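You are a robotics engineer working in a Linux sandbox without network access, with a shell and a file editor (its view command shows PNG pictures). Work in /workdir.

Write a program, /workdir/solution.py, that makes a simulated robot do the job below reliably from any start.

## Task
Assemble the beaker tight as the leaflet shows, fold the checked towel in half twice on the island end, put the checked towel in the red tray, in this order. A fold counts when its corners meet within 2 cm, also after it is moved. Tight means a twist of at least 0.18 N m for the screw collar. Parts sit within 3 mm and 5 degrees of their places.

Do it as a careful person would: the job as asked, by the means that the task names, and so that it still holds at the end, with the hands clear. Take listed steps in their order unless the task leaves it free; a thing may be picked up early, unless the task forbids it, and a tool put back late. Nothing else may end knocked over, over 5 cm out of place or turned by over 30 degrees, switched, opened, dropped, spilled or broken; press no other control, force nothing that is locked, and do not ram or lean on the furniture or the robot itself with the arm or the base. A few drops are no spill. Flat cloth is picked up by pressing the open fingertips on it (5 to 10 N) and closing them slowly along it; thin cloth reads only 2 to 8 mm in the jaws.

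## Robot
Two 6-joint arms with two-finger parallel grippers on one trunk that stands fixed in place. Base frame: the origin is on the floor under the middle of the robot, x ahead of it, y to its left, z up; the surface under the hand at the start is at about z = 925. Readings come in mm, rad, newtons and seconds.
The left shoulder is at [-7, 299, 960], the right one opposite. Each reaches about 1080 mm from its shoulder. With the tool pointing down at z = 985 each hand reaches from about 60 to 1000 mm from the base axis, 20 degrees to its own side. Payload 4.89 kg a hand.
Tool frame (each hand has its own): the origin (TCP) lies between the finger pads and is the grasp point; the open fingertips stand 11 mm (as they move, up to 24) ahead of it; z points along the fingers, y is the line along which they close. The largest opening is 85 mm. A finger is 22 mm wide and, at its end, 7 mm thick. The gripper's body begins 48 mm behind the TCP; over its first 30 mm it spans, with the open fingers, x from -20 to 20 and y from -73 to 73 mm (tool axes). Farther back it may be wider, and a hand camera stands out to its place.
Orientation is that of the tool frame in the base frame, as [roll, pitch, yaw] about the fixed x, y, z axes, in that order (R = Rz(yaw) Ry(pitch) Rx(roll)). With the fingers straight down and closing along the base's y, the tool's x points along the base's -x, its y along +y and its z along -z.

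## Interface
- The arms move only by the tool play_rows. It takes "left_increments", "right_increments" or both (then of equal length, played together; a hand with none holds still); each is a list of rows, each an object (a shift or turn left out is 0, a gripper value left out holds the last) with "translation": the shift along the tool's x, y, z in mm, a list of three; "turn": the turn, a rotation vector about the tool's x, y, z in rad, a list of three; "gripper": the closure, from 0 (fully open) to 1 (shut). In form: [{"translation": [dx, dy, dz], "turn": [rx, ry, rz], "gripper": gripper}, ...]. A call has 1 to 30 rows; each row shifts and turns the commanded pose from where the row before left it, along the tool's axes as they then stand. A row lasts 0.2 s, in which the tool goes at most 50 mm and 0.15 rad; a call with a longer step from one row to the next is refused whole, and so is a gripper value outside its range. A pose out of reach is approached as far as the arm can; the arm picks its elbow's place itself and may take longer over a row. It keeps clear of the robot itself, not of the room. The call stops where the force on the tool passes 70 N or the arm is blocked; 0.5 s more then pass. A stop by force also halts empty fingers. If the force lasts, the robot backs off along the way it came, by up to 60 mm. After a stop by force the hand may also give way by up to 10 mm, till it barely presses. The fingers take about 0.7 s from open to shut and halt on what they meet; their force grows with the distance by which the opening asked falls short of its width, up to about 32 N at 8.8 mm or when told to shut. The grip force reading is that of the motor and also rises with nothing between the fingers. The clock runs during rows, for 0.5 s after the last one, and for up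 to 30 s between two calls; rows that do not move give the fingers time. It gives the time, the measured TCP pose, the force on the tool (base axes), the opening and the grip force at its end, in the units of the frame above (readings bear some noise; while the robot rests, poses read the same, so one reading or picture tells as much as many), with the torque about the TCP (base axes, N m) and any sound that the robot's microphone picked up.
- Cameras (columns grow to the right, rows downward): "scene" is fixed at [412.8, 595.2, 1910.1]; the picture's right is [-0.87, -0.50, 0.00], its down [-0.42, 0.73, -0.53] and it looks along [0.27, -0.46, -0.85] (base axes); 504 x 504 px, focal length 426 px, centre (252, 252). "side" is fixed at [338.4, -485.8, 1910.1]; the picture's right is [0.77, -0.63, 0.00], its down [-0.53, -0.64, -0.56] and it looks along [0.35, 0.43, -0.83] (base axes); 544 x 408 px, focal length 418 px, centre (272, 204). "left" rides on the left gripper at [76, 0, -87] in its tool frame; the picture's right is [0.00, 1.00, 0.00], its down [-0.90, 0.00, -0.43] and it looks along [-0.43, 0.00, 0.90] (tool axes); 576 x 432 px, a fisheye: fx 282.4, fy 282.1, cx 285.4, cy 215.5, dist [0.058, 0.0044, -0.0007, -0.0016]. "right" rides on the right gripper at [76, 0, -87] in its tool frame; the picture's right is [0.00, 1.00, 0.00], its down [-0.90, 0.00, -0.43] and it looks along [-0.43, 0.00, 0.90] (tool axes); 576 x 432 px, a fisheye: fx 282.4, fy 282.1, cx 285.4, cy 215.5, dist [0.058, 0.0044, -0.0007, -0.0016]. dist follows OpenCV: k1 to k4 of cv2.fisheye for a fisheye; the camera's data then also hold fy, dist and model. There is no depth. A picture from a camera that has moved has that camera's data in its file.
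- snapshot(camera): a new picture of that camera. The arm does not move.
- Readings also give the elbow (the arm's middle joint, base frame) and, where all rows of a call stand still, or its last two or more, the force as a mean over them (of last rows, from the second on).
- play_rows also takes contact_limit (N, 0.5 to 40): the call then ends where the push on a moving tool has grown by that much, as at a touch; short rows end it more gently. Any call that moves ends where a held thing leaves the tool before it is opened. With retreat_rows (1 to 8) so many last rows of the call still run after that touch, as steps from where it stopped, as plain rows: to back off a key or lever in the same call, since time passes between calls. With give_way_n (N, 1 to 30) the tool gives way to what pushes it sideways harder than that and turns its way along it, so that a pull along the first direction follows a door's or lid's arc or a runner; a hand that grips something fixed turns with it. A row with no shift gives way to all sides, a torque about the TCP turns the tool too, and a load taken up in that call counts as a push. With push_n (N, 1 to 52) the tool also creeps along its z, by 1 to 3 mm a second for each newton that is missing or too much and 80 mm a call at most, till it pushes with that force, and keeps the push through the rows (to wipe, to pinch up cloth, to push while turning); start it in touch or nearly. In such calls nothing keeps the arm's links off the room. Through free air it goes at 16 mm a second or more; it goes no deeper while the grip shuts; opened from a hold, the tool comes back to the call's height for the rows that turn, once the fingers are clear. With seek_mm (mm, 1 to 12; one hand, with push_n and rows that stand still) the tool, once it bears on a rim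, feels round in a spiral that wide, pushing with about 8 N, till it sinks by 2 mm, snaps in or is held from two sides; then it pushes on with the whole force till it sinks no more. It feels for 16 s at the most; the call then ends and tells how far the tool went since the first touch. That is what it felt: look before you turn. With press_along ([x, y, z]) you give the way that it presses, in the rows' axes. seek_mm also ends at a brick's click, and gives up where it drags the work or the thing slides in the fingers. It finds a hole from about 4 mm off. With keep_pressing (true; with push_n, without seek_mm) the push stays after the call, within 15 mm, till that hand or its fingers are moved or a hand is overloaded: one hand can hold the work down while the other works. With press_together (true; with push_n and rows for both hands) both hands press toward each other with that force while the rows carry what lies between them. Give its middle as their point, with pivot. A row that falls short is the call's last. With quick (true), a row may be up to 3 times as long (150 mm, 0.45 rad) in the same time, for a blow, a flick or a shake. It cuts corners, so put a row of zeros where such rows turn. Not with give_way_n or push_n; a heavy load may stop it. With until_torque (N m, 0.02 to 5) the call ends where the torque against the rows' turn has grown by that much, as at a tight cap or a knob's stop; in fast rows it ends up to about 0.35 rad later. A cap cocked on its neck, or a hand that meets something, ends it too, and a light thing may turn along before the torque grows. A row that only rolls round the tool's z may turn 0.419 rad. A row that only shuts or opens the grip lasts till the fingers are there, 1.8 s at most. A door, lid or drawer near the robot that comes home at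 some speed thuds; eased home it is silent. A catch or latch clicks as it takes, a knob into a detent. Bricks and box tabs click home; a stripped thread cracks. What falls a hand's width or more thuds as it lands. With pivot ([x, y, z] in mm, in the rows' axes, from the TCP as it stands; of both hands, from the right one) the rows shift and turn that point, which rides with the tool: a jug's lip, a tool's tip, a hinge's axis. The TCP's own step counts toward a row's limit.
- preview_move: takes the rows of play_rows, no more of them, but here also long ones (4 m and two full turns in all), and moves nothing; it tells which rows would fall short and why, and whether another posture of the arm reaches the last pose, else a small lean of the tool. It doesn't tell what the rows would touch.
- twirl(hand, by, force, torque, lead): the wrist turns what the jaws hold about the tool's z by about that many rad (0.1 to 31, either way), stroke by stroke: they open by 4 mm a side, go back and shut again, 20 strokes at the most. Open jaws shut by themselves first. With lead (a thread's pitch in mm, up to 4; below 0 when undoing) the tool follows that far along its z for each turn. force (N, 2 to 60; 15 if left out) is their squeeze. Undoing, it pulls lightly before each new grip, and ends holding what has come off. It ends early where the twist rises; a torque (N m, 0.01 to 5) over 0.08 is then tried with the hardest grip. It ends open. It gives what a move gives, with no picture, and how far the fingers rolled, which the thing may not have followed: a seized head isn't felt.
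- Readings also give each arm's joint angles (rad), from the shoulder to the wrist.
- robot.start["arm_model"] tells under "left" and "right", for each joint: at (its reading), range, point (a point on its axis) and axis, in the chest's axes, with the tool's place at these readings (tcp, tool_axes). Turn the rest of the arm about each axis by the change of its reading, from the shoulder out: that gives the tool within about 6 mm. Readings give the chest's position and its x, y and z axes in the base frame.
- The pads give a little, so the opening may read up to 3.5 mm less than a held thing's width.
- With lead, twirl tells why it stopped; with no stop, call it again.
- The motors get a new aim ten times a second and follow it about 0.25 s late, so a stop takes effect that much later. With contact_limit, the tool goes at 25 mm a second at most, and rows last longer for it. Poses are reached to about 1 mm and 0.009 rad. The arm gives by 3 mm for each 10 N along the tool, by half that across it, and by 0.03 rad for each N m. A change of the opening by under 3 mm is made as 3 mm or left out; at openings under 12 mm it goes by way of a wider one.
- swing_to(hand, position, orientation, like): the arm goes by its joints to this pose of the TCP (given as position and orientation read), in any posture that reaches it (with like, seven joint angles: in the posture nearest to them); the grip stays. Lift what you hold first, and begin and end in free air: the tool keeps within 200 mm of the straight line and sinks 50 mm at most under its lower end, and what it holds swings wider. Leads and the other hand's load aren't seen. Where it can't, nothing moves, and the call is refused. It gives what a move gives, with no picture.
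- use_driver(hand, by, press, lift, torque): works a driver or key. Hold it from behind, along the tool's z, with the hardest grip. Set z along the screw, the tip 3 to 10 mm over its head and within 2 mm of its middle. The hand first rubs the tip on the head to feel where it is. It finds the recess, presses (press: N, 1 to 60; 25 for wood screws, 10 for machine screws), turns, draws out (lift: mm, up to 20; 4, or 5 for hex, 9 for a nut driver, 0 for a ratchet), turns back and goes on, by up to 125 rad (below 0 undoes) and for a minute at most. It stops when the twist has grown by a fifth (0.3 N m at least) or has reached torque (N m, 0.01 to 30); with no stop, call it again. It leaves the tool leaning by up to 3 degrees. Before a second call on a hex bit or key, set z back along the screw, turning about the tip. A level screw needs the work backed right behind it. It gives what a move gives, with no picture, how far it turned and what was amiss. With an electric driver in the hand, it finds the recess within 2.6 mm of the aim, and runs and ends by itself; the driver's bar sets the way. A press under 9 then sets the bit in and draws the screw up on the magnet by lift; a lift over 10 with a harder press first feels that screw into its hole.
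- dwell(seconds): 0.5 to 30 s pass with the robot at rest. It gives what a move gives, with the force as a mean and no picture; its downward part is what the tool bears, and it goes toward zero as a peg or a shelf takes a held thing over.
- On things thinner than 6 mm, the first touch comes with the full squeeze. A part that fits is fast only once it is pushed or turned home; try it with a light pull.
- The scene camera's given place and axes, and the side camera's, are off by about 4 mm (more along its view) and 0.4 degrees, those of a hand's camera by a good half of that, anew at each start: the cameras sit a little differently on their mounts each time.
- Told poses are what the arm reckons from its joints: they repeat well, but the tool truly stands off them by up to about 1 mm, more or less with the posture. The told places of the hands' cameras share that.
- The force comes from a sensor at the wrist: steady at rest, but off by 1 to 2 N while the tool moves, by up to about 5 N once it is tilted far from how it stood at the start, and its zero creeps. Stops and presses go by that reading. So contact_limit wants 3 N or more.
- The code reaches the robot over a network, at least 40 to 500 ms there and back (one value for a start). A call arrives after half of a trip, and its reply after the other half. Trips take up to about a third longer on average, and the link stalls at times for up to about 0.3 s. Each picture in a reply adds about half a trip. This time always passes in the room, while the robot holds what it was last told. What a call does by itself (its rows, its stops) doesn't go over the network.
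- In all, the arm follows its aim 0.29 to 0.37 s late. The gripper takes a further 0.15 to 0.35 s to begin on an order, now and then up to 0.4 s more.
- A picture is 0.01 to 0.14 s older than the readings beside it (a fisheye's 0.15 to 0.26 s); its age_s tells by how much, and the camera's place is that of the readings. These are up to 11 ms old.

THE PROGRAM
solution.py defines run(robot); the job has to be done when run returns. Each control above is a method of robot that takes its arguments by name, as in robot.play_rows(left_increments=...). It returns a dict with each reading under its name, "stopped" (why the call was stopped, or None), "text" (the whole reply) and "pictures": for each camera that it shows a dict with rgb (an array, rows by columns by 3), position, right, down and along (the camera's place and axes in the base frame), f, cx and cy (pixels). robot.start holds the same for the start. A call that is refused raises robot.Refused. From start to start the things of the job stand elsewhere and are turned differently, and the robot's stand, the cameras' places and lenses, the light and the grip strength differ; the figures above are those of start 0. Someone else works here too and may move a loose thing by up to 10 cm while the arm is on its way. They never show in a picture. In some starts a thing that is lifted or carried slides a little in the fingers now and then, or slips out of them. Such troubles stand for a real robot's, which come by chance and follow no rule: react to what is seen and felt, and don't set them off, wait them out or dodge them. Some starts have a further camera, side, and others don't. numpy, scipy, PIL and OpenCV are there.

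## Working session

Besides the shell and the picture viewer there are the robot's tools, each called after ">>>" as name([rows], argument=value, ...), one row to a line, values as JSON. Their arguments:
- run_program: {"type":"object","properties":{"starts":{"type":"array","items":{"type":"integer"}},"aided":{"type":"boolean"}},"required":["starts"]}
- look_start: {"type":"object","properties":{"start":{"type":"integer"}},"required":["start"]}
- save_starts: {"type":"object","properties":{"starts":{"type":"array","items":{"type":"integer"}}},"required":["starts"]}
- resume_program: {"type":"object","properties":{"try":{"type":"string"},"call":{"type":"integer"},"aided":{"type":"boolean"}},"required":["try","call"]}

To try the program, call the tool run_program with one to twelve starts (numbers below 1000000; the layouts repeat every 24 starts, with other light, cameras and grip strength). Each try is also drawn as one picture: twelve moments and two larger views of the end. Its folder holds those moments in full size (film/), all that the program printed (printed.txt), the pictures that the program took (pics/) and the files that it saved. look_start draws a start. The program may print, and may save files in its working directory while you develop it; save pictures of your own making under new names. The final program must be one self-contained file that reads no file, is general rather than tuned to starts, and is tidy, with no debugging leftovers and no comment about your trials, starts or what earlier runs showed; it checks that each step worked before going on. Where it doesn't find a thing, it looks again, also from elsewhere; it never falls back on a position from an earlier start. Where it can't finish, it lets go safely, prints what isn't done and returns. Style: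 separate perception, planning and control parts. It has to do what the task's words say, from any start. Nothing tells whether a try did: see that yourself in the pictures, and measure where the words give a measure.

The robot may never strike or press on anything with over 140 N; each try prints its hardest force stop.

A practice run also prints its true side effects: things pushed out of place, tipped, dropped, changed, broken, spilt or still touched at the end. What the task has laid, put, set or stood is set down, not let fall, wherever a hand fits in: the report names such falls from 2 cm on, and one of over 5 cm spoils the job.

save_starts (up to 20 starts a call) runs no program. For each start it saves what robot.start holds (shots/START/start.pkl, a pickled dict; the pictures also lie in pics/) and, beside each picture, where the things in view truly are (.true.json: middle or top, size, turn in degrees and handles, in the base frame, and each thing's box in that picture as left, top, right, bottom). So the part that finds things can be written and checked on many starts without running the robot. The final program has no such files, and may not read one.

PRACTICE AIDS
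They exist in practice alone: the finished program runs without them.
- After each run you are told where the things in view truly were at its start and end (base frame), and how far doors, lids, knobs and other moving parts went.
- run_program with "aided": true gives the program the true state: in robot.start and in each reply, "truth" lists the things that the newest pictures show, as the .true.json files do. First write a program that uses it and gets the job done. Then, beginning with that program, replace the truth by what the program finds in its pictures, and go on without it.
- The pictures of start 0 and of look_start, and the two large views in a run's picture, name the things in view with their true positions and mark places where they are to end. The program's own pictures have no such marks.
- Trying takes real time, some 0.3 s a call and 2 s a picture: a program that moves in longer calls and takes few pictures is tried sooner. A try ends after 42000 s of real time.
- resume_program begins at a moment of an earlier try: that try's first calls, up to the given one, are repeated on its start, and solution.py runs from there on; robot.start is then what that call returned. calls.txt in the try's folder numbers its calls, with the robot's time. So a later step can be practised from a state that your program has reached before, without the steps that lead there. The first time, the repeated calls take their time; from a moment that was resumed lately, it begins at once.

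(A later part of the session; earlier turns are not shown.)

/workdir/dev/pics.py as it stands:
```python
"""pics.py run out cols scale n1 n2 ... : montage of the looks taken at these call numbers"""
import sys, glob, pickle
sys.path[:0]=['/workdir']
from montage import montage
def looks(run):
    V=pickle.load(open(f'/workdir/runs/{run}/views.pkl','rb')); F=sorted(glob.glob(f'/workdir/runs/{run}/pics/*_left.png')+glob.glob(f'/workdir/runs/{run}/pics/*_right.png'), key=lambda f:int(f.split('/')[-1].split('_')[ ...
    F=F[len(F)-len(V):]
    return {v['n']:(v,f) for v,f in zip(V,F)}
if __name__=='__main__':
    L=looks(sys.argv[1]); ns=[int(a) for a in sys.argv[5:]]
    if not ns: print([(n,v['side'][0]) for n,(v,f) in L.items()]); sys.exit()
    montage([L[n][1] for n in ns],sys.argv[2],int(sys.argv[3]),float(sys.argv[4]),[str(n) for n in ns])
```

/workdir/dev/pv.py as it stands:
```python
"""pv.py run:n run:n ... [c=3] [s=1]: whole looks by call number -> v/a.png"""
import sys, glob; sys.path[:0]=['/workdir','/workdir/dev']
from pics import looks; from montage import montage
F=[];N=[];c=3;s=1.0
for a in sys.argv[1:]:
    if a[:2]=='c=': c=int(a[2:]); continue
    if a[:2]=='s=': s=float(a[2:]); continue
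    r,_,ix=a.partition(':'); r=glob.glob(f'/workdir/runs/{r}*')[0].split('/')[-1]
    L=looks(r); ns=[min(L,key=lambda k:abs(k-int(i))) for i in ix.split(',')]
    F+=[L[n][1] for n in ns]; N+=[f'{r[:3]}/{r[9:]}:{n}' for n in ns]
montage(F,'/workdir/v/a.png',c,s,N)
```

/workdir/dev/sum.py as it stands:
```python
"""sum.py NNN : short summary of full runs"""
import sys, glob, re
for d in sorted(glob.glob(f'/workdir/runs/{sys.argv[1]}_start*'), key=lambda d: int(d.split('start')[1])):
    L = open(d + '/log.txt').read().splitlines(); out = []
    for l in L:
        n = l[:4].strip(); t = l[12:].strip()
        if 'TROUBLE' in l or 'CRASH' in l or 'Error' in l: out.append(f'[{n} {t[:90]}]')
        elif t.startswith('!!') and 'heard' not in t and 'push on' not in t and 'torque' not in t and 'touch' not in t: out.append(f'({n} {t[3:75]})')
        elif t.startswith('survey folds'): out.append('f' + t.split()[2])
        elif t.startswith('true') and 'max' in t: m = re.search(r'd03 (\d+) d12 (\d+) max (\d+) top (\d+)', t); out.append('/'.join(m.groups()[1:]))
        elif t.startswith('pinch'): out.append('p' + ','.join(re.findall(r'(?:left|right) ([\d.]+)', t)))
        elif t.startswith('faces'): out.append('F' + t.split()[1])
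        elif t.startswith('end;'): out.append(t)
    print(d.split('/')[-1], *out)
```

>>> run_program(starts=[16,18,38,39,40,41,42,43,44,45,46,47], aided=true)

```text
start 16: the program ran to its end; ended at 1508 s after 731 calls; force stops 0; side effects: none; picture: runs/079_start16/film.png
truly, at the start (base frame, mm): beaker cup middle [675.0, -226.0, 990.0], turned -78.0 degrees; handle ring middle [955.0, -295.0, 945.0], turned 106.0 degrees; spout middle [792.0, -205.0, 957.0], turned 160.0 degrees; screw collar middle [660.0, -339.0, 948.0], turned -67.0 degrees; spout cover middle [812.0, -310.0, 959.0], turned 106.0 degrees; checked towel middle [768.0, 71.0, 926.0], its own corners [[618.0, 276.0, 926.0], [619.0, -136.0, 926.0], [919.0, -135.0, 926.0], [916.0, 276.0, 926.0]], 99% lying open; island end top [740.0, -62.0, 925.0], turned -90.0 degrees; tray top [737.0, 411.0, 929.0], turned -92.0 degrees
truly, at the end (base frame, mm): beaker cup middle [530.0, -429.0, 978.0], turned -94.0 degrees; handle ring middle [530.0, -428.0, 993.0], turned 161.0 degrees; spout middle [530.0, -429.0, 1044.0], turned 137.0 degrees; screw collar middle [530.0, -429.0, 1030.0], turned 69.0 degrees; spout cover middle [530.0, -429.0, 1056.0], turned 103.0 degrees; checked towel middle [726.0, 420.0, 932.0], its own corners [[634.0, 497.0, 931.0], [635.0, 494.0, 933.0], [636.0, 491.0, 936.0], [635.0, 498.0, 930.0]], 26% lying open; island end top [740.0, -62.0, 925.0], turned -90.0 degrees; tray top [737.0, 411.0, 929.0], turned -92.0 degrees; red tray middle [737.0, 411.0, 942.0], turned -92.0 degrees

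start 18: the program ran to its end; ended at 816 s after 423 calls; force stops 0; side effects: none; picture: runs/079_start18/film.png
truly, at the start (base frame, mm): beaker cup middle [608.0, -342.0, 990.0], turned -35.0 degrees; handle ring middle [791.0, -293.0, 946.0], turned 63.0 degrees; spout middle [693.0, -398.0, 957.0], turned 102.0 degrees; screw collar middle [599.0, -433.0, 946.0], turned -97.0 degrees; spout cover middle [782.0, -467.0, 959.0], turned 118.0 degrees; checked towel middle [750.0, -87.0, 926.0], its own corners [[601.0, 117.0, 926.0], [600.0, -294.0, 926.0], [900.0, -294.0, 926.0], [898.0, 117.0, 926.0]], 100% lying open; island end top [690.0, -212.0, 925.0], turned -90.0 degrees; tray top [756.0, 248.0, 929.0], turned -94.0 degrees
truly, at the end (base frame, mm): beaker cup middle [500.0, -556.0, 978.0], turned -38.0 degrees; handle ring middle [500.0, -556.0, 993.0], turned -3.0 degrees; spout middle [500.0, -556.0, 1044.0], turned 97.0 degrees; screw collar middle [500.0, -556.0, 1030.0], turned 79.0 degrees; spout cover middle [500.0, -556.0, 1056.0], turned 117.0 degrees; checked towel middle [743.0, 256.0, 933.0], its own corners [[653.0, 329.0, 932.0], [649.0, 331.0, 933.0], [650.0, 331.0, 937.0], [652.0, 331.0, 930.0]], 26% lying open; island end top [690.0, -212.0, 925.0], turned -90.0 degrees; tray top [756.0, 248.0, 929.0], turned -94.0 degrees; red tray middle [756.0, 248.0, 942.0], turned -94.0 degrees; beaker leaflet middle [1038.0, 152.0, 1058.0], turned -86.0 degrees
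truly, parts that move: island top drawer slides from 0 (shut) to 428 (open) mm: 0 at the start, 0 to 0 on the way, 0 at the end; island second drawer slides from 0 (shut) to 428 (open) mm: 0 at the start, 0 to 0 on the way, 0 at the end

start 38: the program ran to its end; ended at 834 s after 455 calls; force stops 0; side effects: none; picture: runs/079_start38/film.png
truly, at the start (base frame, mm): beaker cup middle [561.0, -316.0, 990.0], turned -51.0 degrees; handle ring middle [828.0, -230.0, 959.0], turned -75.0 degrees; spout middle [690.0, -292.0, 957.0], turned -50.0 degrees; screw collar middle [571.0, -426.0, 948.0], turned -73.0 degrees; spout cover middle [683.0, -409.0, 959.0], turned 60.0 degrees; checked towel middle [700.0, 13.0, 926.0], its own corners [[551.0, 217.0, 926.0], [550.0, -194.0, 926.0], [850.0, -194.0, 926.0], [848.0, 217.0, 926.0]], 100% lying open; island end top [640.0, -113.0, 925.0], turned -90.0 degrees; tray top [581.0, 348.0, 929.0], turned -87.0 degrees; drying board middle [702.0, -330.0, 957.0], turned -86.0 degrees
truly, at the end (base frame, mm): beaker cup middle [430.0, -460.0, 978.0], turned -59.0 degrees; handle ring middle [430.0, -460.0, 993.0], turned 175.0 degrees; spout middle [429.0, -460.0, 1044.0], turned -63.0 degrees; screw collar middle [430.0, -460.0, 1030.0], turned 98.0 degrees; spout cover middle [430.0, -460.0, 1056.0], turned 60.0 degrees; checked towel middle [565.0, 360.0, 932.0], its own corners [[463.0, 421.0, 932.0], [466.0, 425.0, 932.0], [468.0, 425.0, 939.0], [463.0, 421.0, 930.0]], 27% lying open; island end top [640.0, -113.0, 925.0], turned -90.0 degrees; tray top [581.0, 348.0, 929.0], turned -87.0 degrees; red tray middle [581.0, 348.0, 942.0], turned -87.0 degrees; orange t-shirt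 middle [661.0, -589.0, 955.0], its own corners (two of the hem, then the upper outer ends) [[629.0, -600.0, 934.0], [655.0, -607.0, 926.0], [719.0, -675.0, 926.0], [634.0, -489.0, 927.0]], the middle of its top edge [705.0, -572.0, 927.0], 21% lying open; drying board middle [702.0, -330.0, 957.0], turned -86.0 degrees
truly, parts that move: island top drawer slides from 0 (shut) to 428 (open) mm: 0 at the start, 0 to 0 on the way, 0 at the end; island second drawer slides from 0 (shut) to 428 (open) mm: 0 at the start, 0 to 0 on the way, 0 at the end

start 39: the program ran to its end; ended at 1035 s after 495 calls; force stops 0; side effects: none; picture: runs/079_start39/film.png
truly, at the start (base frame, mm): beaker cup middle [677.0, -374.0, 990.0], turned -51.0 degrees; handle ring middle [872.0, -432.0, 941.0], turned -87.0 degrees; spout middle [860.0, -302.0, 951.0], turned -96.0 degrees; screw collar middle [560.0, -458.0, 948.0], turned 105.0 degrees; spout cover middle [695.0, -466.0, 959.0], turned 135.0 degrees; checked towel middle [730.0, -34.0, 926.0], its own corners [[600.0, 184.0, 926.0], [562.0, -226.0, 926.0], [861.0, -253.0, 926.0], [896.0, 157.0, 926.0]], 100% lying open; island end top [640.0, -162.0, 925.0], turned -90.0 degrees; tray top [725.0, 301.0, 929.0], turned -94.0 degrees; drying board middle [690.0, -374.0, 957.0], turned -90.0 degrees; orange t-shirt middle [661.0, -639.0, 955.0], its own corners (two of the hem, then the upper outer ends) [[629.0, -650.0, 934.0], [655.0, -657.0, 926.0], [719.0, -725.0, 926.0], [634.0, -539.0, 927.0]], the middle of its top edge [705.0, -622.0, 927.0], 21% lying open
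truly, at the end (base frame, mm): beaker cup middle [422.0, -493.0, 978.0], turned -57.0 degrees; handle ring middle [422.0, -492.0, 993.0], turned 175.0 degrees; spout middle [422.0, -493.0, 1044.0], turned -103.0 degrees; screw collar middle [422.0, -493.0, 1030.0], turned -82.0 degrees; spout cover middle [422.0, -493.0, 1056.0], turned 135.0 degrees; checked towel middle [712.0, 316.0, 932.0], its own corners [[614.0, 384.0, 931.0], [619.0, 388.0, 933.0], [622.0, 387.0, 940.0], [616.0, 386.0, 930.0]], 27% lying open; island end top [640.0, -162.0, 925.0], turned -90.0 degrees; tray top [725.0, 301.0, 929.0], turned -94.0 degrees; red tray middle [725.0, 301.0, 942.0], turned -94.0 degrees; beaker leaflet middle [1007.0, 178.0, 1058.0], turned -90.0 degrees; drying board middle [690.0, -374.0, 957.0], turned -90.0 degrees; orange t-shirt middle [661.0, -639.0, 955.0], its own corners (two of the hem, then the upper outer ends) [[629.0, -650.0, 934.0], [655.0, -657.0, 926.0], [719.0, -725.0, 926.0], [634.0, -539.0, 927.0]], the middle of its top edge [705.0, -622.0, 927.0], 21% lying open
truly, parts that move: island second drawer slides from 0 (shut) to 428 (open) mm: 0 at the start, 0 to 0 on the way, 0 at the end

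start 40: the program ran to its end; ended at 810 s after 434 calls; force stops 0; side effects: none; picture: runs/079_start40/film.png
truly, at the start (base frame, mm): beaker cup middle [675.0, -226.0, 990.0], turned -78.0 degrees; handle ring middle [955.0, -295.0, 945.0], turned 106.0 degrees; spout middle [792.0, -205.0, 957.0], turned 160.0 degrees; screw collar middle [660.0, -339.0, 948.0], turned -67.0 degrees; spout cover middle [812.0, -310.0, 959.0], turned 106.0 degrees; checked towel middle [768.0, 71.0, 926.0], its own corners [[618.0, 276.0, 926.0], [619.0, -136.0, 926.0], [919.0, -135.0, 926.0], [916.0, 276.0, 926.0]], 99% lying open; island end top [740.0, -62.0, 925.0], turned -90.0 degrees; tray top [737.0, 411.0, 929.0], turned -92.0 degrees; drying board middle [789.0, -299.0, 957.0], turned -87.0 degrees
truly, at the end (base frame, mm): beaker cup middle [530.0, -429.0, 978.0], turned -79.0 degrees; handle ring middle [530.0, -429.0, 993.0], turned 0.0 degrees; spout middle [530.0, -429.0, 1044.0], turned 163.0 degrees; screw collar middle [530.0, -429.0, 1030.0], turned 101.0 degrees; spout cover middle [530.0, -429.0, 1056.0], turned 106.0 degrees; checked towel middle [721.0, 425.0, 932.0], its own corners [[626.0, 496.0, 931.0], [626.0, 494.0, 933.0], [631.0, 494.0, 939.0], [628.0, 498.0, 930.0]], 26% lying open; island end top [740.0, -62.0, 925.0], turned -90.0 degrees; tray top [737.0, 411.0, 929.0], turned -92.0 degrees; red tray middle [737.0, 411.0, 942.0], turned -92.0 degrees
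truly, parts that move: island top drawer slides from 0 (shut) to 428 (open) mm: 0 at the start, 0 to 0 on the way, 0 at the end; island second drawer slides from 0 (shut) to 428 (open) mm: 0 at the start, 0 to 0 on the way, 0 at the end

start 41: the program ran to its end; ended at 803 s after 410 calls; force stops 0; side effects: none; picture: runs/079_start41/film.png
truly, at the start (base frame, mm): beaker cup middle [759.0, -458.0, 990.0], turned 101.0 degrees; handle ring middle [819.0, -325.0, 958.0], turned -74.0 degrees; spout middle [576.0, -348.0, 957.0], turned 150.0 degrees; screw collar middle [586.0, -491.0, 948.0], turned 76.0 degrees; spout cover middle [676.0, -327.0, 959.0], turned 110.0 degrees; checked towel middle [700.0, -37.0, 926.0], its own corners [[551.0, 167.0, 926.0], [550.0, -244.0, 926.0], [850.0, -244.0, 926.0], [848.0, 167.0, 926.0]], 100% lying open; island end top [640.0, -162.0, 925.0], turned -90.0 degrees; tray top [658.0, 308.0, 929.0], turned -89.0 degrees; drying board middle [687.0, -395.0, 957.0], turned -97.0 degrees
truly, at the end (base frame, mm): beaker cup middle [408.0, -496.0, 978.0], turned 98.0 degrees; handle ring middle [408.0, -496.0, 993.0], turned 177.0 degrees; spout middle [408.0, -496.0, 1044.0], turned 144.0 degrees; screw collar middle [408.0, -496.0, 1030.0], turned -109.0 degrees; spout cover middle [408.0, -496.0, 1056.0], turned 110.0 degrees; checked towel middle [645.0, 314.0, 932.0], its own corners [[550.0, 384.0, 932.0], [548.0, 383.0, 933.0], [548.0, 382.0, 939.0], [550.0, 387.0, 930.0]], 27% lying open; island end top [640.0, -162.0, 925.0], turned -90.0 degrees; tray top [658.0, 308.0, 929.0], turned -89.0 degrees; red tray middle [658.0, 308.0, 942.0], turned -89.0 degrees; drying board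 middle [687.0, -395.0, 957.0], turned -97.0 degrees; beaker leaflet middle [987.0, 187.0, 1058.0], turned -87.0 degrees; orange t-shirt middle [661.0, -639.0, 955.0], its own corners (two of the hem, then the upper outer ends) [[629.0, -650.0, 934.0], [655.0, -657.0, 926.0], [719.0, -725.0, 926.0], [634.0, -539.0, 927.0]], the middle of its top edge [705.0, -622.0, 927.0], 21% lying open
truly, parts that move: island top drawer slides from 0 (shut) to 428 (open) mm: 0 at the start, 0 to 0 on the way, 0 at the end; island second drawer slides from 0 (shut) to 428 (open) mm: 0 at the start, 0 to 0 on the way, 0 at the end

start 42: the program ran to its end; ended at 917 s after 481 calls; force stops 0; side effects: none; picture: runs/079_start42/film.png
truly, at the start (base frame, mm): beaker cup middle [608.0, -342.0, 990.0], turned -35.0 degrees; handle ring middle [791.0, -292.0, 946.0], turned 63.0 degrees; spout middle [693.0, -397.0, 957.0], turned 102.0 degrees; screw collar middle [599.0, -433.0, 946.0], turned -97.0 degrees; spout cover middle [782.0, -466.0, 959.0], turned 118.0 degrees; checked towel middle [750.0, -87.0, 926.0], its own corners [[601.0, 118.0, 926.0], [600.0, -294.0, 926.0], [900.0, -294.0, 926.0], [898.0, 117.0, 926.0]], 100% lying open; island end top [690.0, -212.0, 925.0], turned -90.0 degrees; tray top [756.0, 248.0, 929.0], turned -94.0 degrees; orange t-shirt middle [711.0, -689.0, 955.0], its own corners (two of the hem, then the upper outer ends) [[679.0, -700.0, 934.0], [705.0, -707.0, 926.0], [769.0, -775.0, 926.0], [684.0, -589.0, 927.0]], the middle of its top edge [755.0, -672.0, 927.0], 21% lying open
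truly, at the end (base frame, mm): beaker cup middle [503.0, -557.0, 978.0], turned 176.0 degrees; handle ring middle [503.0, -556.0, 993.0], turned -8.0 degrees; spout middle [503.0, -556.0, 1044.0], turned 91.0 degrees; screw collar middle [503.0, -557.0, 1030.0], turned 50.0 degrees; spout cover middle [503.0, -557.0, 1056.0], turned 114.0 degrees; checked towel middle [736.0, 261.0, 932.0], its own corners [[644.0, 340.0, 931.0], [647.0, 335.0, 933.0], [649.0, 334.0, 938.0], [645.0, 342.0, 930.0]], 26% lying open; island end top [690.0, -212.0, 925.0], turned -90.0 degrees; tray top [756.0, 248.0, 929.0], turned -94.0 degrees; red tray middle [756.0, 248.0, 942.0], turned -94.0 degrees; beaker leaflet middle [1037.0, 152.0, 1058.0], turned -86.0 degrees
truly, parts that move: island top drawer slides from 0 (shut) to 428 (open) mm: 0 at the start, 0 to 0 on the way, 0 at the end; island second drawer slides from 0 (shut) to 428 (open) mm: 0 at the start, 0 to 0 on the way, 0 at the end

start 43: the program ran to its end; ended at 756 s after 398 calls; force stops 0; side effects: none; picture: runs/079_start43/film.png
truly, at the start (base frame, mm): beaker cup middle [699.0, -302.0, 990.0], turned -170.0 degrees; handle ring middle [919.0, -283.0, 958.0], turned -53.0 degrees; spout middle [776.0, -317.0, 957.0], turned -7.0 degrees; screw collar middle [586.0, -420.0, 944.0], turned -117.0 degrees; spout cover middle [793.0, -401.0, 959.0], turned 107.0 degrees; checked towel middle [713.0, 23.0, 926.0], its own corners [[563.0, 227.0, 926.0], [564.0, -184.0, 926.0], [864.0, -183.0, 926.0], [861.0, 228.0, 926.0]], 100% lying open; island end top [690.0, -113.0, 925.0], turned -90.0 degrees; tray top [725.0, 353.0, 929.0], turned -83.0 degrees; drying board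 middle [750.0, -333.0, 957.0], turned -91.0 degrees
truly, at the end (base frame, mm): beaker cup middle [469.0, -496.0, 978.0], turned -174.0 degrees; handle ring middle [469.0, -496.0, 993.0], turned 176.0 degrees; spout middle [470.0, -496.0, 1044.0], turned -11.0 degrees; screw collar middle [469.0, -496.0, 1030.0], turned -178.0 degrees; spout cover middle [469.0, -496.0, 1056.0], turned 106.0 degrees; checked towel middle [714.0, 359.0, 932.0], its own corners [[608.0, 416.0, 932.0], [609.0, 415.0, 933.0], [612.0, 414.0, 941.0], [608.0, 417.0, 930.0]], 26% lying open; island end top [690.0, -113.0, 925.0], turned -90.0 degrees; tray top [725.0, 353.0, 929.0], turned -83.0 degrees; red tray middle [725.0, 353.0, 942.0], turned -83.0 degrees; beaker leaflet middle [1027.0, 232.0, 1058.0], turned -88.0 degrees; orange t-shirt middle [711.0, -589.0, 955.0], its own corners (two of the hem, then the upper outer ends) [[679.0, -600.0, 934.0], [705.0, -607.0, 926.0], [769.0, -675.0, 926.0], [684.0, -489.0, 927.0]], the middle of its top edge [755.0, -572.0, 927.0], 21% lying open
truly, parts that move: island top drawer slides from 0 (shut) to 428 (open) mm: 0 at the start, 0 to 0 on the way, 0 at the end; island second drawer slides from 0 (shut) to 428 (open) mm: 0 at the start, 0 to 0 on the way, 0 at the end

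start 44: the program ran to its end; ended at 956 s after 433 calls; force stops 0; side effects: none; picture: runs/079_start44/film.png
truly, at the start (base frame, mm): beaker cup middle [599.0, -288.0, 990.0], turned 98.0 degrees; handle ring middle [852.0, -294.0, 958.0], turned 163.0 degrees; spout middle [699.0, -322.0, 957.0], turned -175.0 degrees; screw collar middle [591.0, -371.0, 948.0], turned -15.0 degrees; spout cover middle [717.0, -444.0, 959.0], turned -160.0 degrees; checked towel middle [736.0, 24.0, 926.0], its own corners [[588.0, 230.0, 926.0], [584.0, -181.0, 926.0], [884.0, -184.0, 926.0], [886.0, 227.0, 926.0]], 100% lying open; island end top [690.0, -113.0, 925.0], turned -90.0 degrees; tray top [773.0, 347.0, 929.0], turned -94.0 degrees; drying board middle [714.0, -343.0, 957.0], turned -97.0 degrees
truly, at the end (base frame, mm): beaker cup middle [435.0, -444.0, 978.0], turned 89.0 degrees; handle ring middle [435.0, -444.0, 993.0], turned -8.0 degrees; spout middle [435.0, -443.0, 1044.0], turned 173.0 degrees; screw collar middle [435.0, -444.0, 1030.0], turned 133.0 degrees; spout cover middle [435.0, -444.0, 1056.0], turned 177.0 degrees; checked towel middle [757.0, 360.0, 932.0], its own corners [[664.0, 433.0, 932.0], [666.0, 433.0, 933.0], [669.0, 433.0, 941.0], [663.0, 435.0, 930.0]], 26% lying open; island end top [690.0, -113.0, 925.0], turned -90.0 degrees; tray top [773.0, 347.0, 929.0], turned -94.0 degrees; red tray middle [773.0, 347.0, 942.0], turned -94.0 degrees; beaker leaflet middle [1068.0, 260.0, 1058.0], turned -95.0 degrees; drying board middle [714.0, -343.0, 957.0], turned -97.0 degrees; orange t-shirt middle [711.0, -589.0, 955.0], its own corners (two of the hem, then the upper outer ends) [[679.0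, -600.0, 934.0], [705.0, -607.0, 926.0], [769.0, -675.0, 926.0], [684.0, -489.0, 927.0]], the middle of its top edge [755.0, -572.0, 927.0], 21% lying open

start 45: the program ran to its end; ended at 793 s after 404 calls; force stops 0; side effects: none; picture: runs/079_start45/film.png
truly, at the start (base frame, mm): beaker cup middle [618.0, -287.0, 990.0], turned -164.0 degrees; handle ring middle [834.0, -228.0, 959.0], turned 88.0 degrees; spout middle [724.0, -227.0, 957.0], turned 52.0 degrees; screw collar middle [646.0, -369.0, 948.0], turned 89.0 degrees; spout cover middle [753.0, -416.0, 959.0], turned -136.0 degrees; checked towel middle [700.0, 13.0, 926.0], its own corners [[551.0, 218.0, 926.0], [550.0, -194.0, 926.0], [850.0, -194.0, 926.0], [848.0, 217.0, 926.0]], 100% lying open; island end top [640.0, -112.0, 925.0], turned -90.0 degrees; tray top [718.0, 331.0, 929.0], turned -91.0 degrees
truly, at the end (base frame, mm): beaker cup middle [438.0, -431.0, 978.0], turned -174.0 degrees; handle ring middle [438.0, -432.0, 993.0], turned -9.0 degrees; spout middle [438.0, -431.0, 1044.0], turned 39.0 degrees; screw collar middle [438.0, -431.0, 1030.0], turned -125.0 degrees; spout cover middle [438.0, -431.0, 1056.0], turned -136.0 degrees; checked towel middle [702.0, 345.0, 932.0], its own corners [[607.0, 415.0, 931.0], [605.0, 412.0, 933.0], [607.0, 413.0, 940.0], [609.0, 417.0, 930.0]], 27% lying open; island end top [640.0, -112.0, 925.0], turned -90.0 degrees; tray top [718.0, 331.0, 929.0], turned -91.0 degrees; red tray middle [718.0, 331.0, 942.0], turned -91.0 degrees; beaker leaflet middle [997.0, 256.0, 1058.0], turned -93.0 degrees; orange t-shirt middle [661.0, -589.0, 955.0], its own corners (two of the hem, then the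 upper outer ends) [[629.0, -600.0, 934.0], [655.0, -607.0, 926.0], [719.0, -675.0, 926.0], [634.0, -489.0, 927.0]], the middle of its top edge [705.0, -572.0, 927.0], 21% lying open; drying board middle [709.0, -320.0, 957.0], turned -94.0 degrees
truly, parts that move: island top drawer slides from 0 (shut) to 428 (open) mm: 0 at the start, 0 to 0 on the way, 0 at the end; island second drawer slides from 0 (shut) to 428 (open) mm: 0 at the start, 0 to 0 on the way, 0 at the end

start 46: the program ran to its end; ended at 825 s after 389 calls; force stops 0; side effects: none; picture: runs/079_start46/film.png
truly, at the start (base frame, mm): beaker cup middle [691.0, -331.0, 990.0], turned -86.0 degrees; handle ring middle [868.0, -489.0, 964.0], turned 11.0 degrees; spout middle [791.0, -357.0, 957.0], turned 84.0 degrees; screw collar middle [643.0, -473.0, 948.0], turned -128.0 degrees; spout cover middle [743.0, -434.0, 959.0], turned 180.0 degrees; checked towel middle [759.0, -33.0, 926.0], its own corners [[627.0, 184.0, 926.0], [592.0, -226.0, 926.0], [890.0, -252.0, 926.0], [924.0, 158.0, 926.0]], 100% lying open; island end top [740.0, -162.0, 925.0], turned -90.0 degrees; tray top [771.0, 304.0, 929.0], turned -83.0 degrees
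truly, at the end (base frame, mm): beaker cup middle [511.0, -527.0, 978.0], turned -91.0 degrees; handle ring middle [512.0, -527.0, 993.0], turned 174.0 degrees; spout middle [511.0, -527.0, 1044.0], turned 77.0 degrees; screw collar middle [511.0, -527.0, 1030.0], turned 46.0 degrees; spout cover middle [511.0, -527.0, 1056.0], turned 180.0 degrees; checked towel middle [756.0, 313.0, 932.0], its own corners [[652.0, 368.0, 932.0], [650.0, 368.0, 933.0], [650.0, 368.0, 939.0], [652.0, 369.0, 930.0]], 26% lying open; island end top [740.0, -162.0, 925.0], turned -90.0 degrees; tray top [771.0, 307.0, 929.0], turned -83.0 degrees; red tray middle [771.0, 307.0, 942.0], turned -83.0 degrees; beaker leaflet middle [1091.0, 186.0, 1058.0], turned -90.0 degrees
truly, parts that move: island top drawer slides from 0 (shut) to 428 (open) mm: 0 at the start, 0 to 0 on the way, 0 at the end; island second drawer slides from 0 (shut) to 428 (open) mm: 0 at the start, 0 to 0 on the way, 0 at the end

start 47: the program ran to its end; ended at 836 s after 398 calls; force stops 0; side effects: none; picture: runs/079_start47/film.png
truly, at the start (base frame, mm): beaker cup middle [727.0, -328.0, 990.0], turned -98.0 degrees; handle ring middle [904.0, -488.0, 958.0], turned 93.0 degrees; spout middle [874.0, -332.0, 957.0], turned 99.0 degrees; screw collar middle [629.0, -436.0, 948.0], turned -55.0 degrees; spout cover middle [774.0, -453.0, 959.0], turned 32.0 degrees; checked towel middle [750.0, -87.0, 926.0], its own corners [[601.0, 117.0, 926.0], [600.0, -294.0, 926.0], [900.0, -294.0, 926.0], [898.0, 117.0, 926.0]], 100% lying open; island end top [690.0, -212.0, 925.0], turned -90.0 degrees; tray top [754.0, 248.0, 929.0], turned -95.0 degrees
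truly, at the end (base frame, mm): beaker cup middle [480.0, -529.0, 978.0], turned -103.0 degrees; handle ring middle [480.0, -529.0, 993.0], turned 175.0 degrees; spout middle [480.0, -529.0, 1044.0], turned 93.0 degrees; screw collar middle [480.0, -529.0, 1030.0], turned 97.0 degrees; spout cover middle [480.0, -529.0, 1056.0], turned 34.0 degrees; checked towel middle [742.0, 258.0, 932.0], its own corners [[652.0, 335.0, 932.0], [650.0, 332.0, 933.0], [653.0, 332.0, 939.0], [652.0, 337.0, 930.0]], 26% lying open; island end top [690.0, -212.0, 925.0], turned -90.0 degrees; tray top [754.0, 248.0, 929.0], turned -95.0 degrees; red tray middle [754.0, 248.0, 942.0], turned -95.0 degrees; beaker leaflet middle [1044.0, 136.0, 1058.0], turned -85.0 degrees
truly, parts that move: island top drawer slides from 0 (shut) to 428 (open) mm: 0 at the start, 0 to 0 on the way, 0 at the end; island second drawer slides from 0 (shut) to 428 (open) mm: 0 at the start, 0 to 0 on the way, 0 at the end
```

```bash
cd /workdir && python dev/sum.py 079; grep -n "take\|TROUBLE\|put down\|lowered\|!!\|CHECK" runs/079_start16/log.txt | cut -d: -f2- | cut -c1-150 | head -90
```

```text
079_start16 (38 stopped in row 5 (right hand): the held thing left the tool; the command) [38 TROUBLE in put_down a move was stopped: stopped in row 5 (right hand): the held thing left] [44 TROUBLE in fetch the cup has slipped] [58 TROUBLE in take the fingers have missed the cup] [113 TROUBLE in put_down a move was stopped: stopped in row 23 (right hand): the held thing lef] [194 TROUBLE in fit the handle ring does not sit in its place] [276 TROUBLE in fetch the handle ring is not to be found] [360 TROUBLE in fetch the handle ring is not to be found] f0 300/509/938 p4.10,3.30 f1 13/419/937 p6.70 f2 5/9/940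 (694 stopped in row 3 (left hand): the held thing left the tool; the commande) F6.30 f2 4/9/946 end; real s 2008.02
079_start18 f0 300/508/939 p3.70,3.30 f1 11/417/936 p6.70 f2 4/11/946 (386 stopped in row 3 (left hand): the held thing left the tool; the commande) F6.70 f2 4/7/947 end; real s 1320.29
079_start38 [125 TROUBLE in take the fingers have missed the spout] f0 300/508/939 p3.50,3.80 f1 6/417/932 p6.60 f2 6/10/940 (430 stopped in row 17 (left hand): the held thing left the tool; the command) F5.90 f2 7/11/945 end; real s 1337.20
079_start39 [159 TROUBLE in take the fingers have missed the spout] f0 300/509/939 p3.20,3.60 f1 13/418/937 p5.10 f2 5/9/941 (448 stopped in row 3 (left hand): the held thing left the tool; the commande) F5.10 f2 8/12/945 end; real s 1572.43
079_start40 f0 300/509/938 p3.10,4.30 f1 8/419/933 p5.10 f2 6/7/940 F6.60 f2 8/10/945 end; real s 1331.48
079_start41 f0 300/508/939 p3.60,3.60 f1 13/418/938 p7.20 f2 5/10/944 (376 stopped in row 3 (left hand): the held thing left the tool; the commande) F6.80 f2 6/10/947 end; real s 1341.38
079_start42 (37 stopped in row 6 (right hand): the held thing left the tool; the command) [37 TROUBLE in put_down a move was stopped: stopped in row 6 (right hand): the held thing left] [39 TROUBLE in fetch the cup has slipped] f0 300/509/939 p4.40,3.70 f1 6/420/932 p6.70 f2 4/7/941 (444 stopped in row 3 (left hand): the held thing left the tool; the commande) F5.20 f2 5/12/945 end; real s 1403.18
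079_start43 f0 300/509/939 p2.40,3.60 f1 16/419/940 p8.10 f2 5/8/942 F6.30 f2 9/12/946 end; real s 1277.49
079_start44 [31 TROUBLE in take the fingers have missed the cup] f0 300/509/939 p3.60,3.60 f1 12/416/937 p6.40 f2 6/9/940 (396 stopped in row 3 (left hand): the held thing left the tool; the commande) F6.40 f2 9/13/945 end; real s 1481.79
079_start45 f0 300/509/939 p3.20,4.00 f1 13/417/938 p6.80 f2 5/9/942 F4.30 f2 7/11/944 end; real s 1292.57
079_start46 f0 299/509/939 p2.90,3.60 f1 13/417/938 p6.50 f2 13/15/943 F6.50 f2 6/9/946 end; real s 1380.26
079_start47 f0 300/508/939 p3.10,3.10 f1 13/417/938 p7.10 f2 7/8/941 (361 stopped in row 3 (left hand): the held thing left the tool; the commande) (373 stopped in row 17 (left hand): the held thing left the tool; the command) F4.70 f2 7/10/945 end; real s 1389.90
  17   29.9 == CHECK survey 
  37   71.9 take cup opening 54.80 lean 0.30 Fz -0.50
  38   71.9   !! stopped in row 5 (right hand): the held thing left the tool; the commanded pose is now the
  38   74.1 TROUBLE in put_down a move was stopped: stopped in row 5 (right hand): the held thing left the tool; the commanded pose is now the measure
  42   81.1   lowered 38.05
  44   84.4 TROUBLE in fetch the cup has slipped
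  58  111.4 TROUBLE in take the fingers have missed the cup
  85  159.0 take cup opening 54.00 lean 0.09 Fz -1.10
  92  169.3   lowered -0.83
  94  172.6 put down [ 529.2 -427.5 1032. ] tilt 0
  94  172.6 == CHECK stand_cup_aside 
 112  205.8 take handle ring opening 8.90 lean 36.25 Fz -1.30
 113  205.8   !! stopped in row 23 (right hand): the held thing left the tool; the commanded pose is now th heard: thud
 113  211.5 TROUBLE in put_down a move was stopped: stopped in row 23 (right hand): the held thing left the tool; the commanded pose is now the measur
 141  273.6 take handle ring opening 9.20 lean 46.79 Fz -1.30
 151  292.1   lowered 18.12
 162  309.3   lowered 14.18
 173  326.5   lowered 10.60
 184  344.9   lowered -1.65
 194  364.2 TROUBLE in fit the handle ring does not sit in its place
 276  550.1 TROUBLE in fetch the handle ring is not to be found
 360  749.0 TROUBLE in fetch the handle ring is not to be found
 389  818.0 take handle ring opening 8.90 lean 34.93 Fz 0.30
 399  834.0   lowered 20.22
 410  851.5   lowered -1.88
 419  865.9 == CHECK fit handle ring
 439  905.2 take spout opening 14.80 lean 0.34 Fz -0.70
 449  921.4   lowered -0.61
 459  944.2 == CHECK fit spout
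 478  976.7 take screw collar opening 57.70 lean 0.15 Fz -0.30
 488  992.3   lowered -1.14
 497 1005.8 == CHECK fit screw collar
 542 1122.6   !! stopped in row 4 (right hand): the torque grew by the amount asked; the commanded pose is 
 557 1147.9 == CHECK tighten 
 577 1179.5 take cover opening 55.10 lean 0.35 Fz -0.80
 587 1194.6   lowered 0.39
 598 1209.4   !!  heard: snap
 601 1218.1 == CHECK close_cover 
 607 1227.0 == CHECK towel
 642 1299.9 == CHECK towel
 670 1360.5 == CHECK towel
 694 1415.3   !! stopped in row 3 (left hand): the held thing left the tool; the commanded pose is now the 
 731 1508.1 == CHECK towel
```

```bash
cd /workdir && awk '$1>=113 && $1<=390' runs/079_start16/log.txt | cut -c1-150 | grep -v "search handle ring None" | head -80; python dev/pv.py 079_start16:141,147,150,161,173,190,194,198,202,210,214,380 s=0.75
```

```text
 113  205.8   !! stopped in row 23 (right hand): the held thing left the tool; the commanded pose is now th heard: thud
 113  211.5 TROUBLE in put_down a move was stopped: stopped in row 23 (right hand): the held thing left the tool; the commanded pose is now the measur
 120  226.4   follow handle ring [ 530.5 -247.5  973.3] tilt 2 0.01 0.01 err [40.9 16.6  5.3] truetilt 58
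 120  226.4   search handle ring [ 476.2 -282.9  953.9] tilt 58 0.72 0.72 err [ 0.2  0.3 -1.4] truetilt 58
 128  248.3   follow handle ring [ 476.3 -283.1  954.3] tilt 58 0.73 0.73 err [ 0.3  0.1 -1. ] truetilt 58
 128  248.3   search handle ring [ 476.3 -283.1  954.2] tilt 58 0.73 0.73 err [ 0.3  0.1 -1. ] truetilt 58
 133  263.1   support handle ring 0.52 err [ 0.2  0.3 -0.6] truetilt 58
 141  273.6   held handle ring 0.13 moved [ 0.4 -0.   4.5] [-2.2 -0.7 -0.6] err [ 2.2  2.  -9.4] truetilt 52
 141  273.6 take handle ring opening 9.20 lean 46.79 Fz -1.30
 144  280.8   held handle ring 0.29 moved [-0.8  0.3 -0.2] [-3.1 -0.7  0.8] err [ 1.8 -4.7 -3.2] truetilt 6
 144  280.8   support cup 0.77 err [-1.  -1.   0.5] truetilt 0
 147  285.5   held handle ring 0.29 moved [ 0.3  0.  -0.2] [-0.4 -0.1 -0.3] err [ 1.6 -4.2 -3.5] truetilt 3
 147  285.5   support cup 0.48 err [-1.  -1.   0.5] truetilt 0
 151  292.1   lowered 18.12
 153  293.1   held handle ring 0.29 moved [-1.5  0.   2.6] [ 0.4  1.5 -0.3] err [ 2.5 -3.4 -6.2] truetilt 3
 162  309.3   lowered 14.18
 164  310.4   held handle ring 0.30 moved [-1.6 -0.1  2.4] [ 0.6  1.8 -0.7] err [ 4.3 -1.3 -9.2] truetilt 6
 173  326.5   lowered 10.60
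 175  327.5   held handle ring 0.29 moved [-1.1  0.1  2.6] [0.4 2.1 0.1] err [  5.2  -1.6 -12.9] truetilt 8
 184  344.9   lowered -1.65
 186  348.6   released; Fz -0.20
 194  364.2   follow cup [ 529.8 -427.5 1028.5] tilt 0 0.43 0.41 err [-0.2 -0.5 -3. ] truetilt 0
 194  364.2   search cup [ 529.9 -427.6 1028.6] tilt 0 0.43 0.41 err [-0.1 -0.6 -2.9] truetilt 0
 194  364.2   sits handle ring 0.11 off [-5.7  0.   7.7] tilt 9.13 err [ -4.6   1.2 -12. ] truetilt 35
 194  364.2 TROUBLE in fit the handle ring does not sit in its place
 200  374.8   follow cup [ 528.6 -427.  1027.8] tilt 0 0.41 0.37 err [-1.4  0.  -3.7] truetilt 0
 200  374.8   search cup [ 467.5 -479.9  952. ] tilt 91 0.10 0.10 err [-22.9 -16.9 -24.6] truetilt 0
 200  374.8   sits handle ring 0.27 off [-7.7 -0.9  8.2] tilt 19.27 err [ -2.2   2.1 -10.3] truetilt 35
 208  394.2   follow handle ring [ 521.  -426.4 1025.7] tilt 13 0.21 0.21 err [ -5.3   3.2 -13.6] truetilt 35
 208  394.2   follow handle ring [ 518.8 -427.2 1031.7] tilt 16 0.41 0.41 err [-5.6  1.6 -7.2] truetilt 35
 208  394.2   follow handle ring [ 539.3 -457.3 1017.8] tilt 37 0.07 0.07 err [  5.7 -13.2 -16.9] truetilt 35
 208  394.2   follow handle ring [ 562.4 -451.8 1008.4] tilt 40 0.12 0.12 err [ 17.6 -12.4 -25.5] truetilt 35
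 208  394.2   follow handle ring [ 552.  -427.1 1005.9] tilt 33 0.13 0.13 err [  5.1  -0.  -29.6] truetilt 35
 208  394.2   follow handle ring [ 559.1 -412.1 1012.2] tilt 38 0.08 0.08 err [ 16.1   3.7 -22.2] truetilt 35
 208  394.2   follow handle ring [ 533.8 -384.4 1015.6] tilt 36 0.01 -0.24 err [  2.6  27.6 -19.1] truetilt 35
 208  394.2   follow handle ring [ 495.1 -404.1 1004. ] tilt 43 0.06 0.06 err [-24.3  10.4 -28.7] truetilt 35
 208  394.2   follow handle ring [ 505.7 -426.6 1021. ] tilt 40 0.09 0.09 err [ -9.1   1.8 -12.8] truetilt 35
 208  394.2   follow handle ring [ 496.7 -447.7 1008.4] tilt 37 0.07 0.07 err [-23.8  -8.3 -26.3] truetilt 35
 208  394.2   search handle ring [ 537.3 -434.   988.3] tilt 9 0.18 0.18 err [  9.6  -7.1 -51.4] truetilt 35
 217  414.8   search handle ring [ 514.4 -431.6  972.6] tilt 3 0.06 0.02 err [-18.5  -4.6 -67.4] truetilt 35
 227  435.5   search handle ring [ 556.5 -480.1  968.4] tilt 54 0.13 0.13 err [  8.  -37.8 -60.4] truetilt 35
 237  458.0   search handle ring [ 512.1 -450.9  974.6] tilt 3 0.24 0.24 err [-20.3 -24.1 -65.4] truetilt 35
 247  480.0   search handle ring [ 530.  -410.5 1003. ] tilt 6 0.22 0.22 err [ -2.3  20.4 -36.9] truetilt 35
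 257  504.6   search handle ring [ 612.4 -426.4  951.5] tilt 173 0.27 0.09 err [ 83.4   3.3 -34.7] truetilt 35
 267  527.2   search handle ring [ 474.7 -475.6  968.5] tilt 59 0.22 0.22 err [-36.4 -37.7 -58.4] truetilt 35
 276  550.1   search handle ring [ 499.7 -409.9  985.9] tilt 2 0.20 0.20 err [-32.6  19.1 -54.1] truetilt 35
 276  550.1 TROUBLE in fetch the handle ring is not to be found
 284  577.6   follow cup [ 530.2 -427.  1028.5] tilt 0 0.53 0.51 err [ 0.2  0.  -3. ] truetilt 0
 284  577.6   search cup [ 530.2 -427.  1028.6] tilt 0 0.53 0.51 err [ 0.2  0.  -2.9] truetilt 0
 284  577.6   sits handle ring 0.26 off [-7.6  0.4  5.2] tilt 27.71 err [  2.9   1.4 -11.7] truetilt 35
 292  596.8   follow handle ring [ 518.3 -427.5 1031.2] tilt 23 0.35 0.35 err [-3.   1.4 -6.6] truetilt 35
 292  596.8   follow handle ring [ 515.3 -427.3 1035.8] tilt 28 0.39 0.39 err [-4.2  0.7 -1.1] truetilt 35
 292  596.8   follow handle ring [ 531.6 -466.7 1007.3] tilt 41 0.03 -0.22 err [  6.1 -22.1 -26. ] truetilt 35
 292  596.8   follow handle ring [ 559.3 -449.6 1021.7] tilt 32 0.10 -0.15 err [ 23.1  -7.9 -14.1] truetilt 35
 292  596.8   follow handle ring [ 569.8 -427.3 1015. ] tilt 16 0.10 -0.15 err [ 30.3   1.9 -23.9] truetilt 35
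 292  596.8   follow handle ring [ 553.  -407.7 1011.4] tilt 26 0.07 0.07 err [ 17.3   9.  -25.8] truetilt 35
 292  596.8   follow handle ring [ 538.9 -394.5 1019.4] tilt 37 0.04 0.04 err [ 14.2  19.1 -15.2] truetilt 35
 292  596.8   follow handle ring [ 513.7 -413.8 1017.1] tilt 38 0.17 0.17 err [ -2.4   9.2 -17.1] truetilt 35
 292  596.8   follow handle ring [ 504.4 -428.8 1016.8] tilt 55 0.18 0.18 err [ -5.4   0.3 -11.5] truetilt 35
 292  596.8   follow handle ring [ 499.2 -443.5 1015.7] tilt 46 0.04 0.04 err [-15.4  -6.9 -16. ] truetilt 35
 292  596.8   search handle ring [ 499.5 -417.5  969.3] tilt 55 0.10 0.10 err [-37.5 -11.1 -59.2] truetilt 35
 301  614.1   search handle ring [ 503.1 -432.2  937.5] tilt 171 0.08 0.08 err [-24.8  -5.4 -48.9] truetilt 35
 311  635.2   search handle ring [ 556.8 -479.   969.4] tilt 55 0.12 0.12 err [  8.1 -36.6 -59.2] truetilt 35
 321  658.2   search handle ring [ 513.3 -450.3  974. ] tilt 1 0.22 0.22 err [-18.  -22.5 -66. ] truetilt 35
 331  680.1   search handle ring [ 530.3 -410.6  999.1] tilt 2 0.21 0.21 err [ -1.5  18.1 -40.9] truetilt 35
 341  704.6   search handle ring [ 622.4 -434.8  936.6] tilt 176 0.19 0.19 err [ 90.9  -8.9 -49.4] truetilt 35
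 351  725.7   search handle ring [ 496.4 -454.   985.2] tilt 3 0.19 0.19 err [-35.9 -24.9 -54.8] truetilt 35
 360  749.0   search handle ring [ 505.1 -420.2  997.2] tilt 2 0.16 0.16 err [-25.9   7.8 -42.8] truetilt 35
 360  749.0 TROUBLE in fetch the handle ring is not to be found
 368  776.3   follow cup [ 530.  -427.2 1029.2] tilt 0 0.50 0.50 err [ 0.  -0.2 -2.3] truetilt 0
 368  776.3   search cup [ 530.  -427.2 1029.2] tilt 0 0.52 0.52 err [ 0.  -0.2 -2.3] truetilt 0
 368  776.3   sits handle ring 0.28 off [-6.8  1.   2.6] tilt 36.24 err [  7.   -0.1 -12.2] truetilt 35
 376  795.2   follow handle ring [ 516.6 -427.  1032.6] tilt 36 0.68 0.68 err [ 0.3 -0.2 -2.4] truetilt 35
 376  795.2   follow handle ring [ 516.5 -427.  1033.1] tilt 35 0.65 0.65 err [ 0.  -0.2 -2. ] truetilt 35
 376  795.2   follow handle ring [ 537.9 -452.6 1012.4] tilt 41 0.04 0.04 err [ 19.1 -12.8 -20.9] truetilt 35
 376  795.2   follow handle ring [ 554.4 -449.9 1015.9] tilt 24 0.08 0.08 err [ 24.2 -11.  -21.7] truetilt 35
 376  795.2   follow handle ring [ 569.4 -427.9 1016.5] tilt 9 0.10 -0.15 err [ 33.6  -2.  -23.1] truetilt 35
 376  795.2   follow handle ring [ 548.  -404.4 1011. ] tilt 21 0.06 0.06 err [ 15.4  13.8 -27.2] truetilt 35
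 376  795.2   follow handle ring [ 534.7 -392.3 1019.3] tilt 43 0.05 -0.20 err [ 15.5  22.7 -13.6] truetilt 35
 376  795.2   follow handle ring [ 502.5 -417.7 1014.3] tilt 56 0.11 0.11 err [ -8.3   3.6 -14. ] truetilt 35
```

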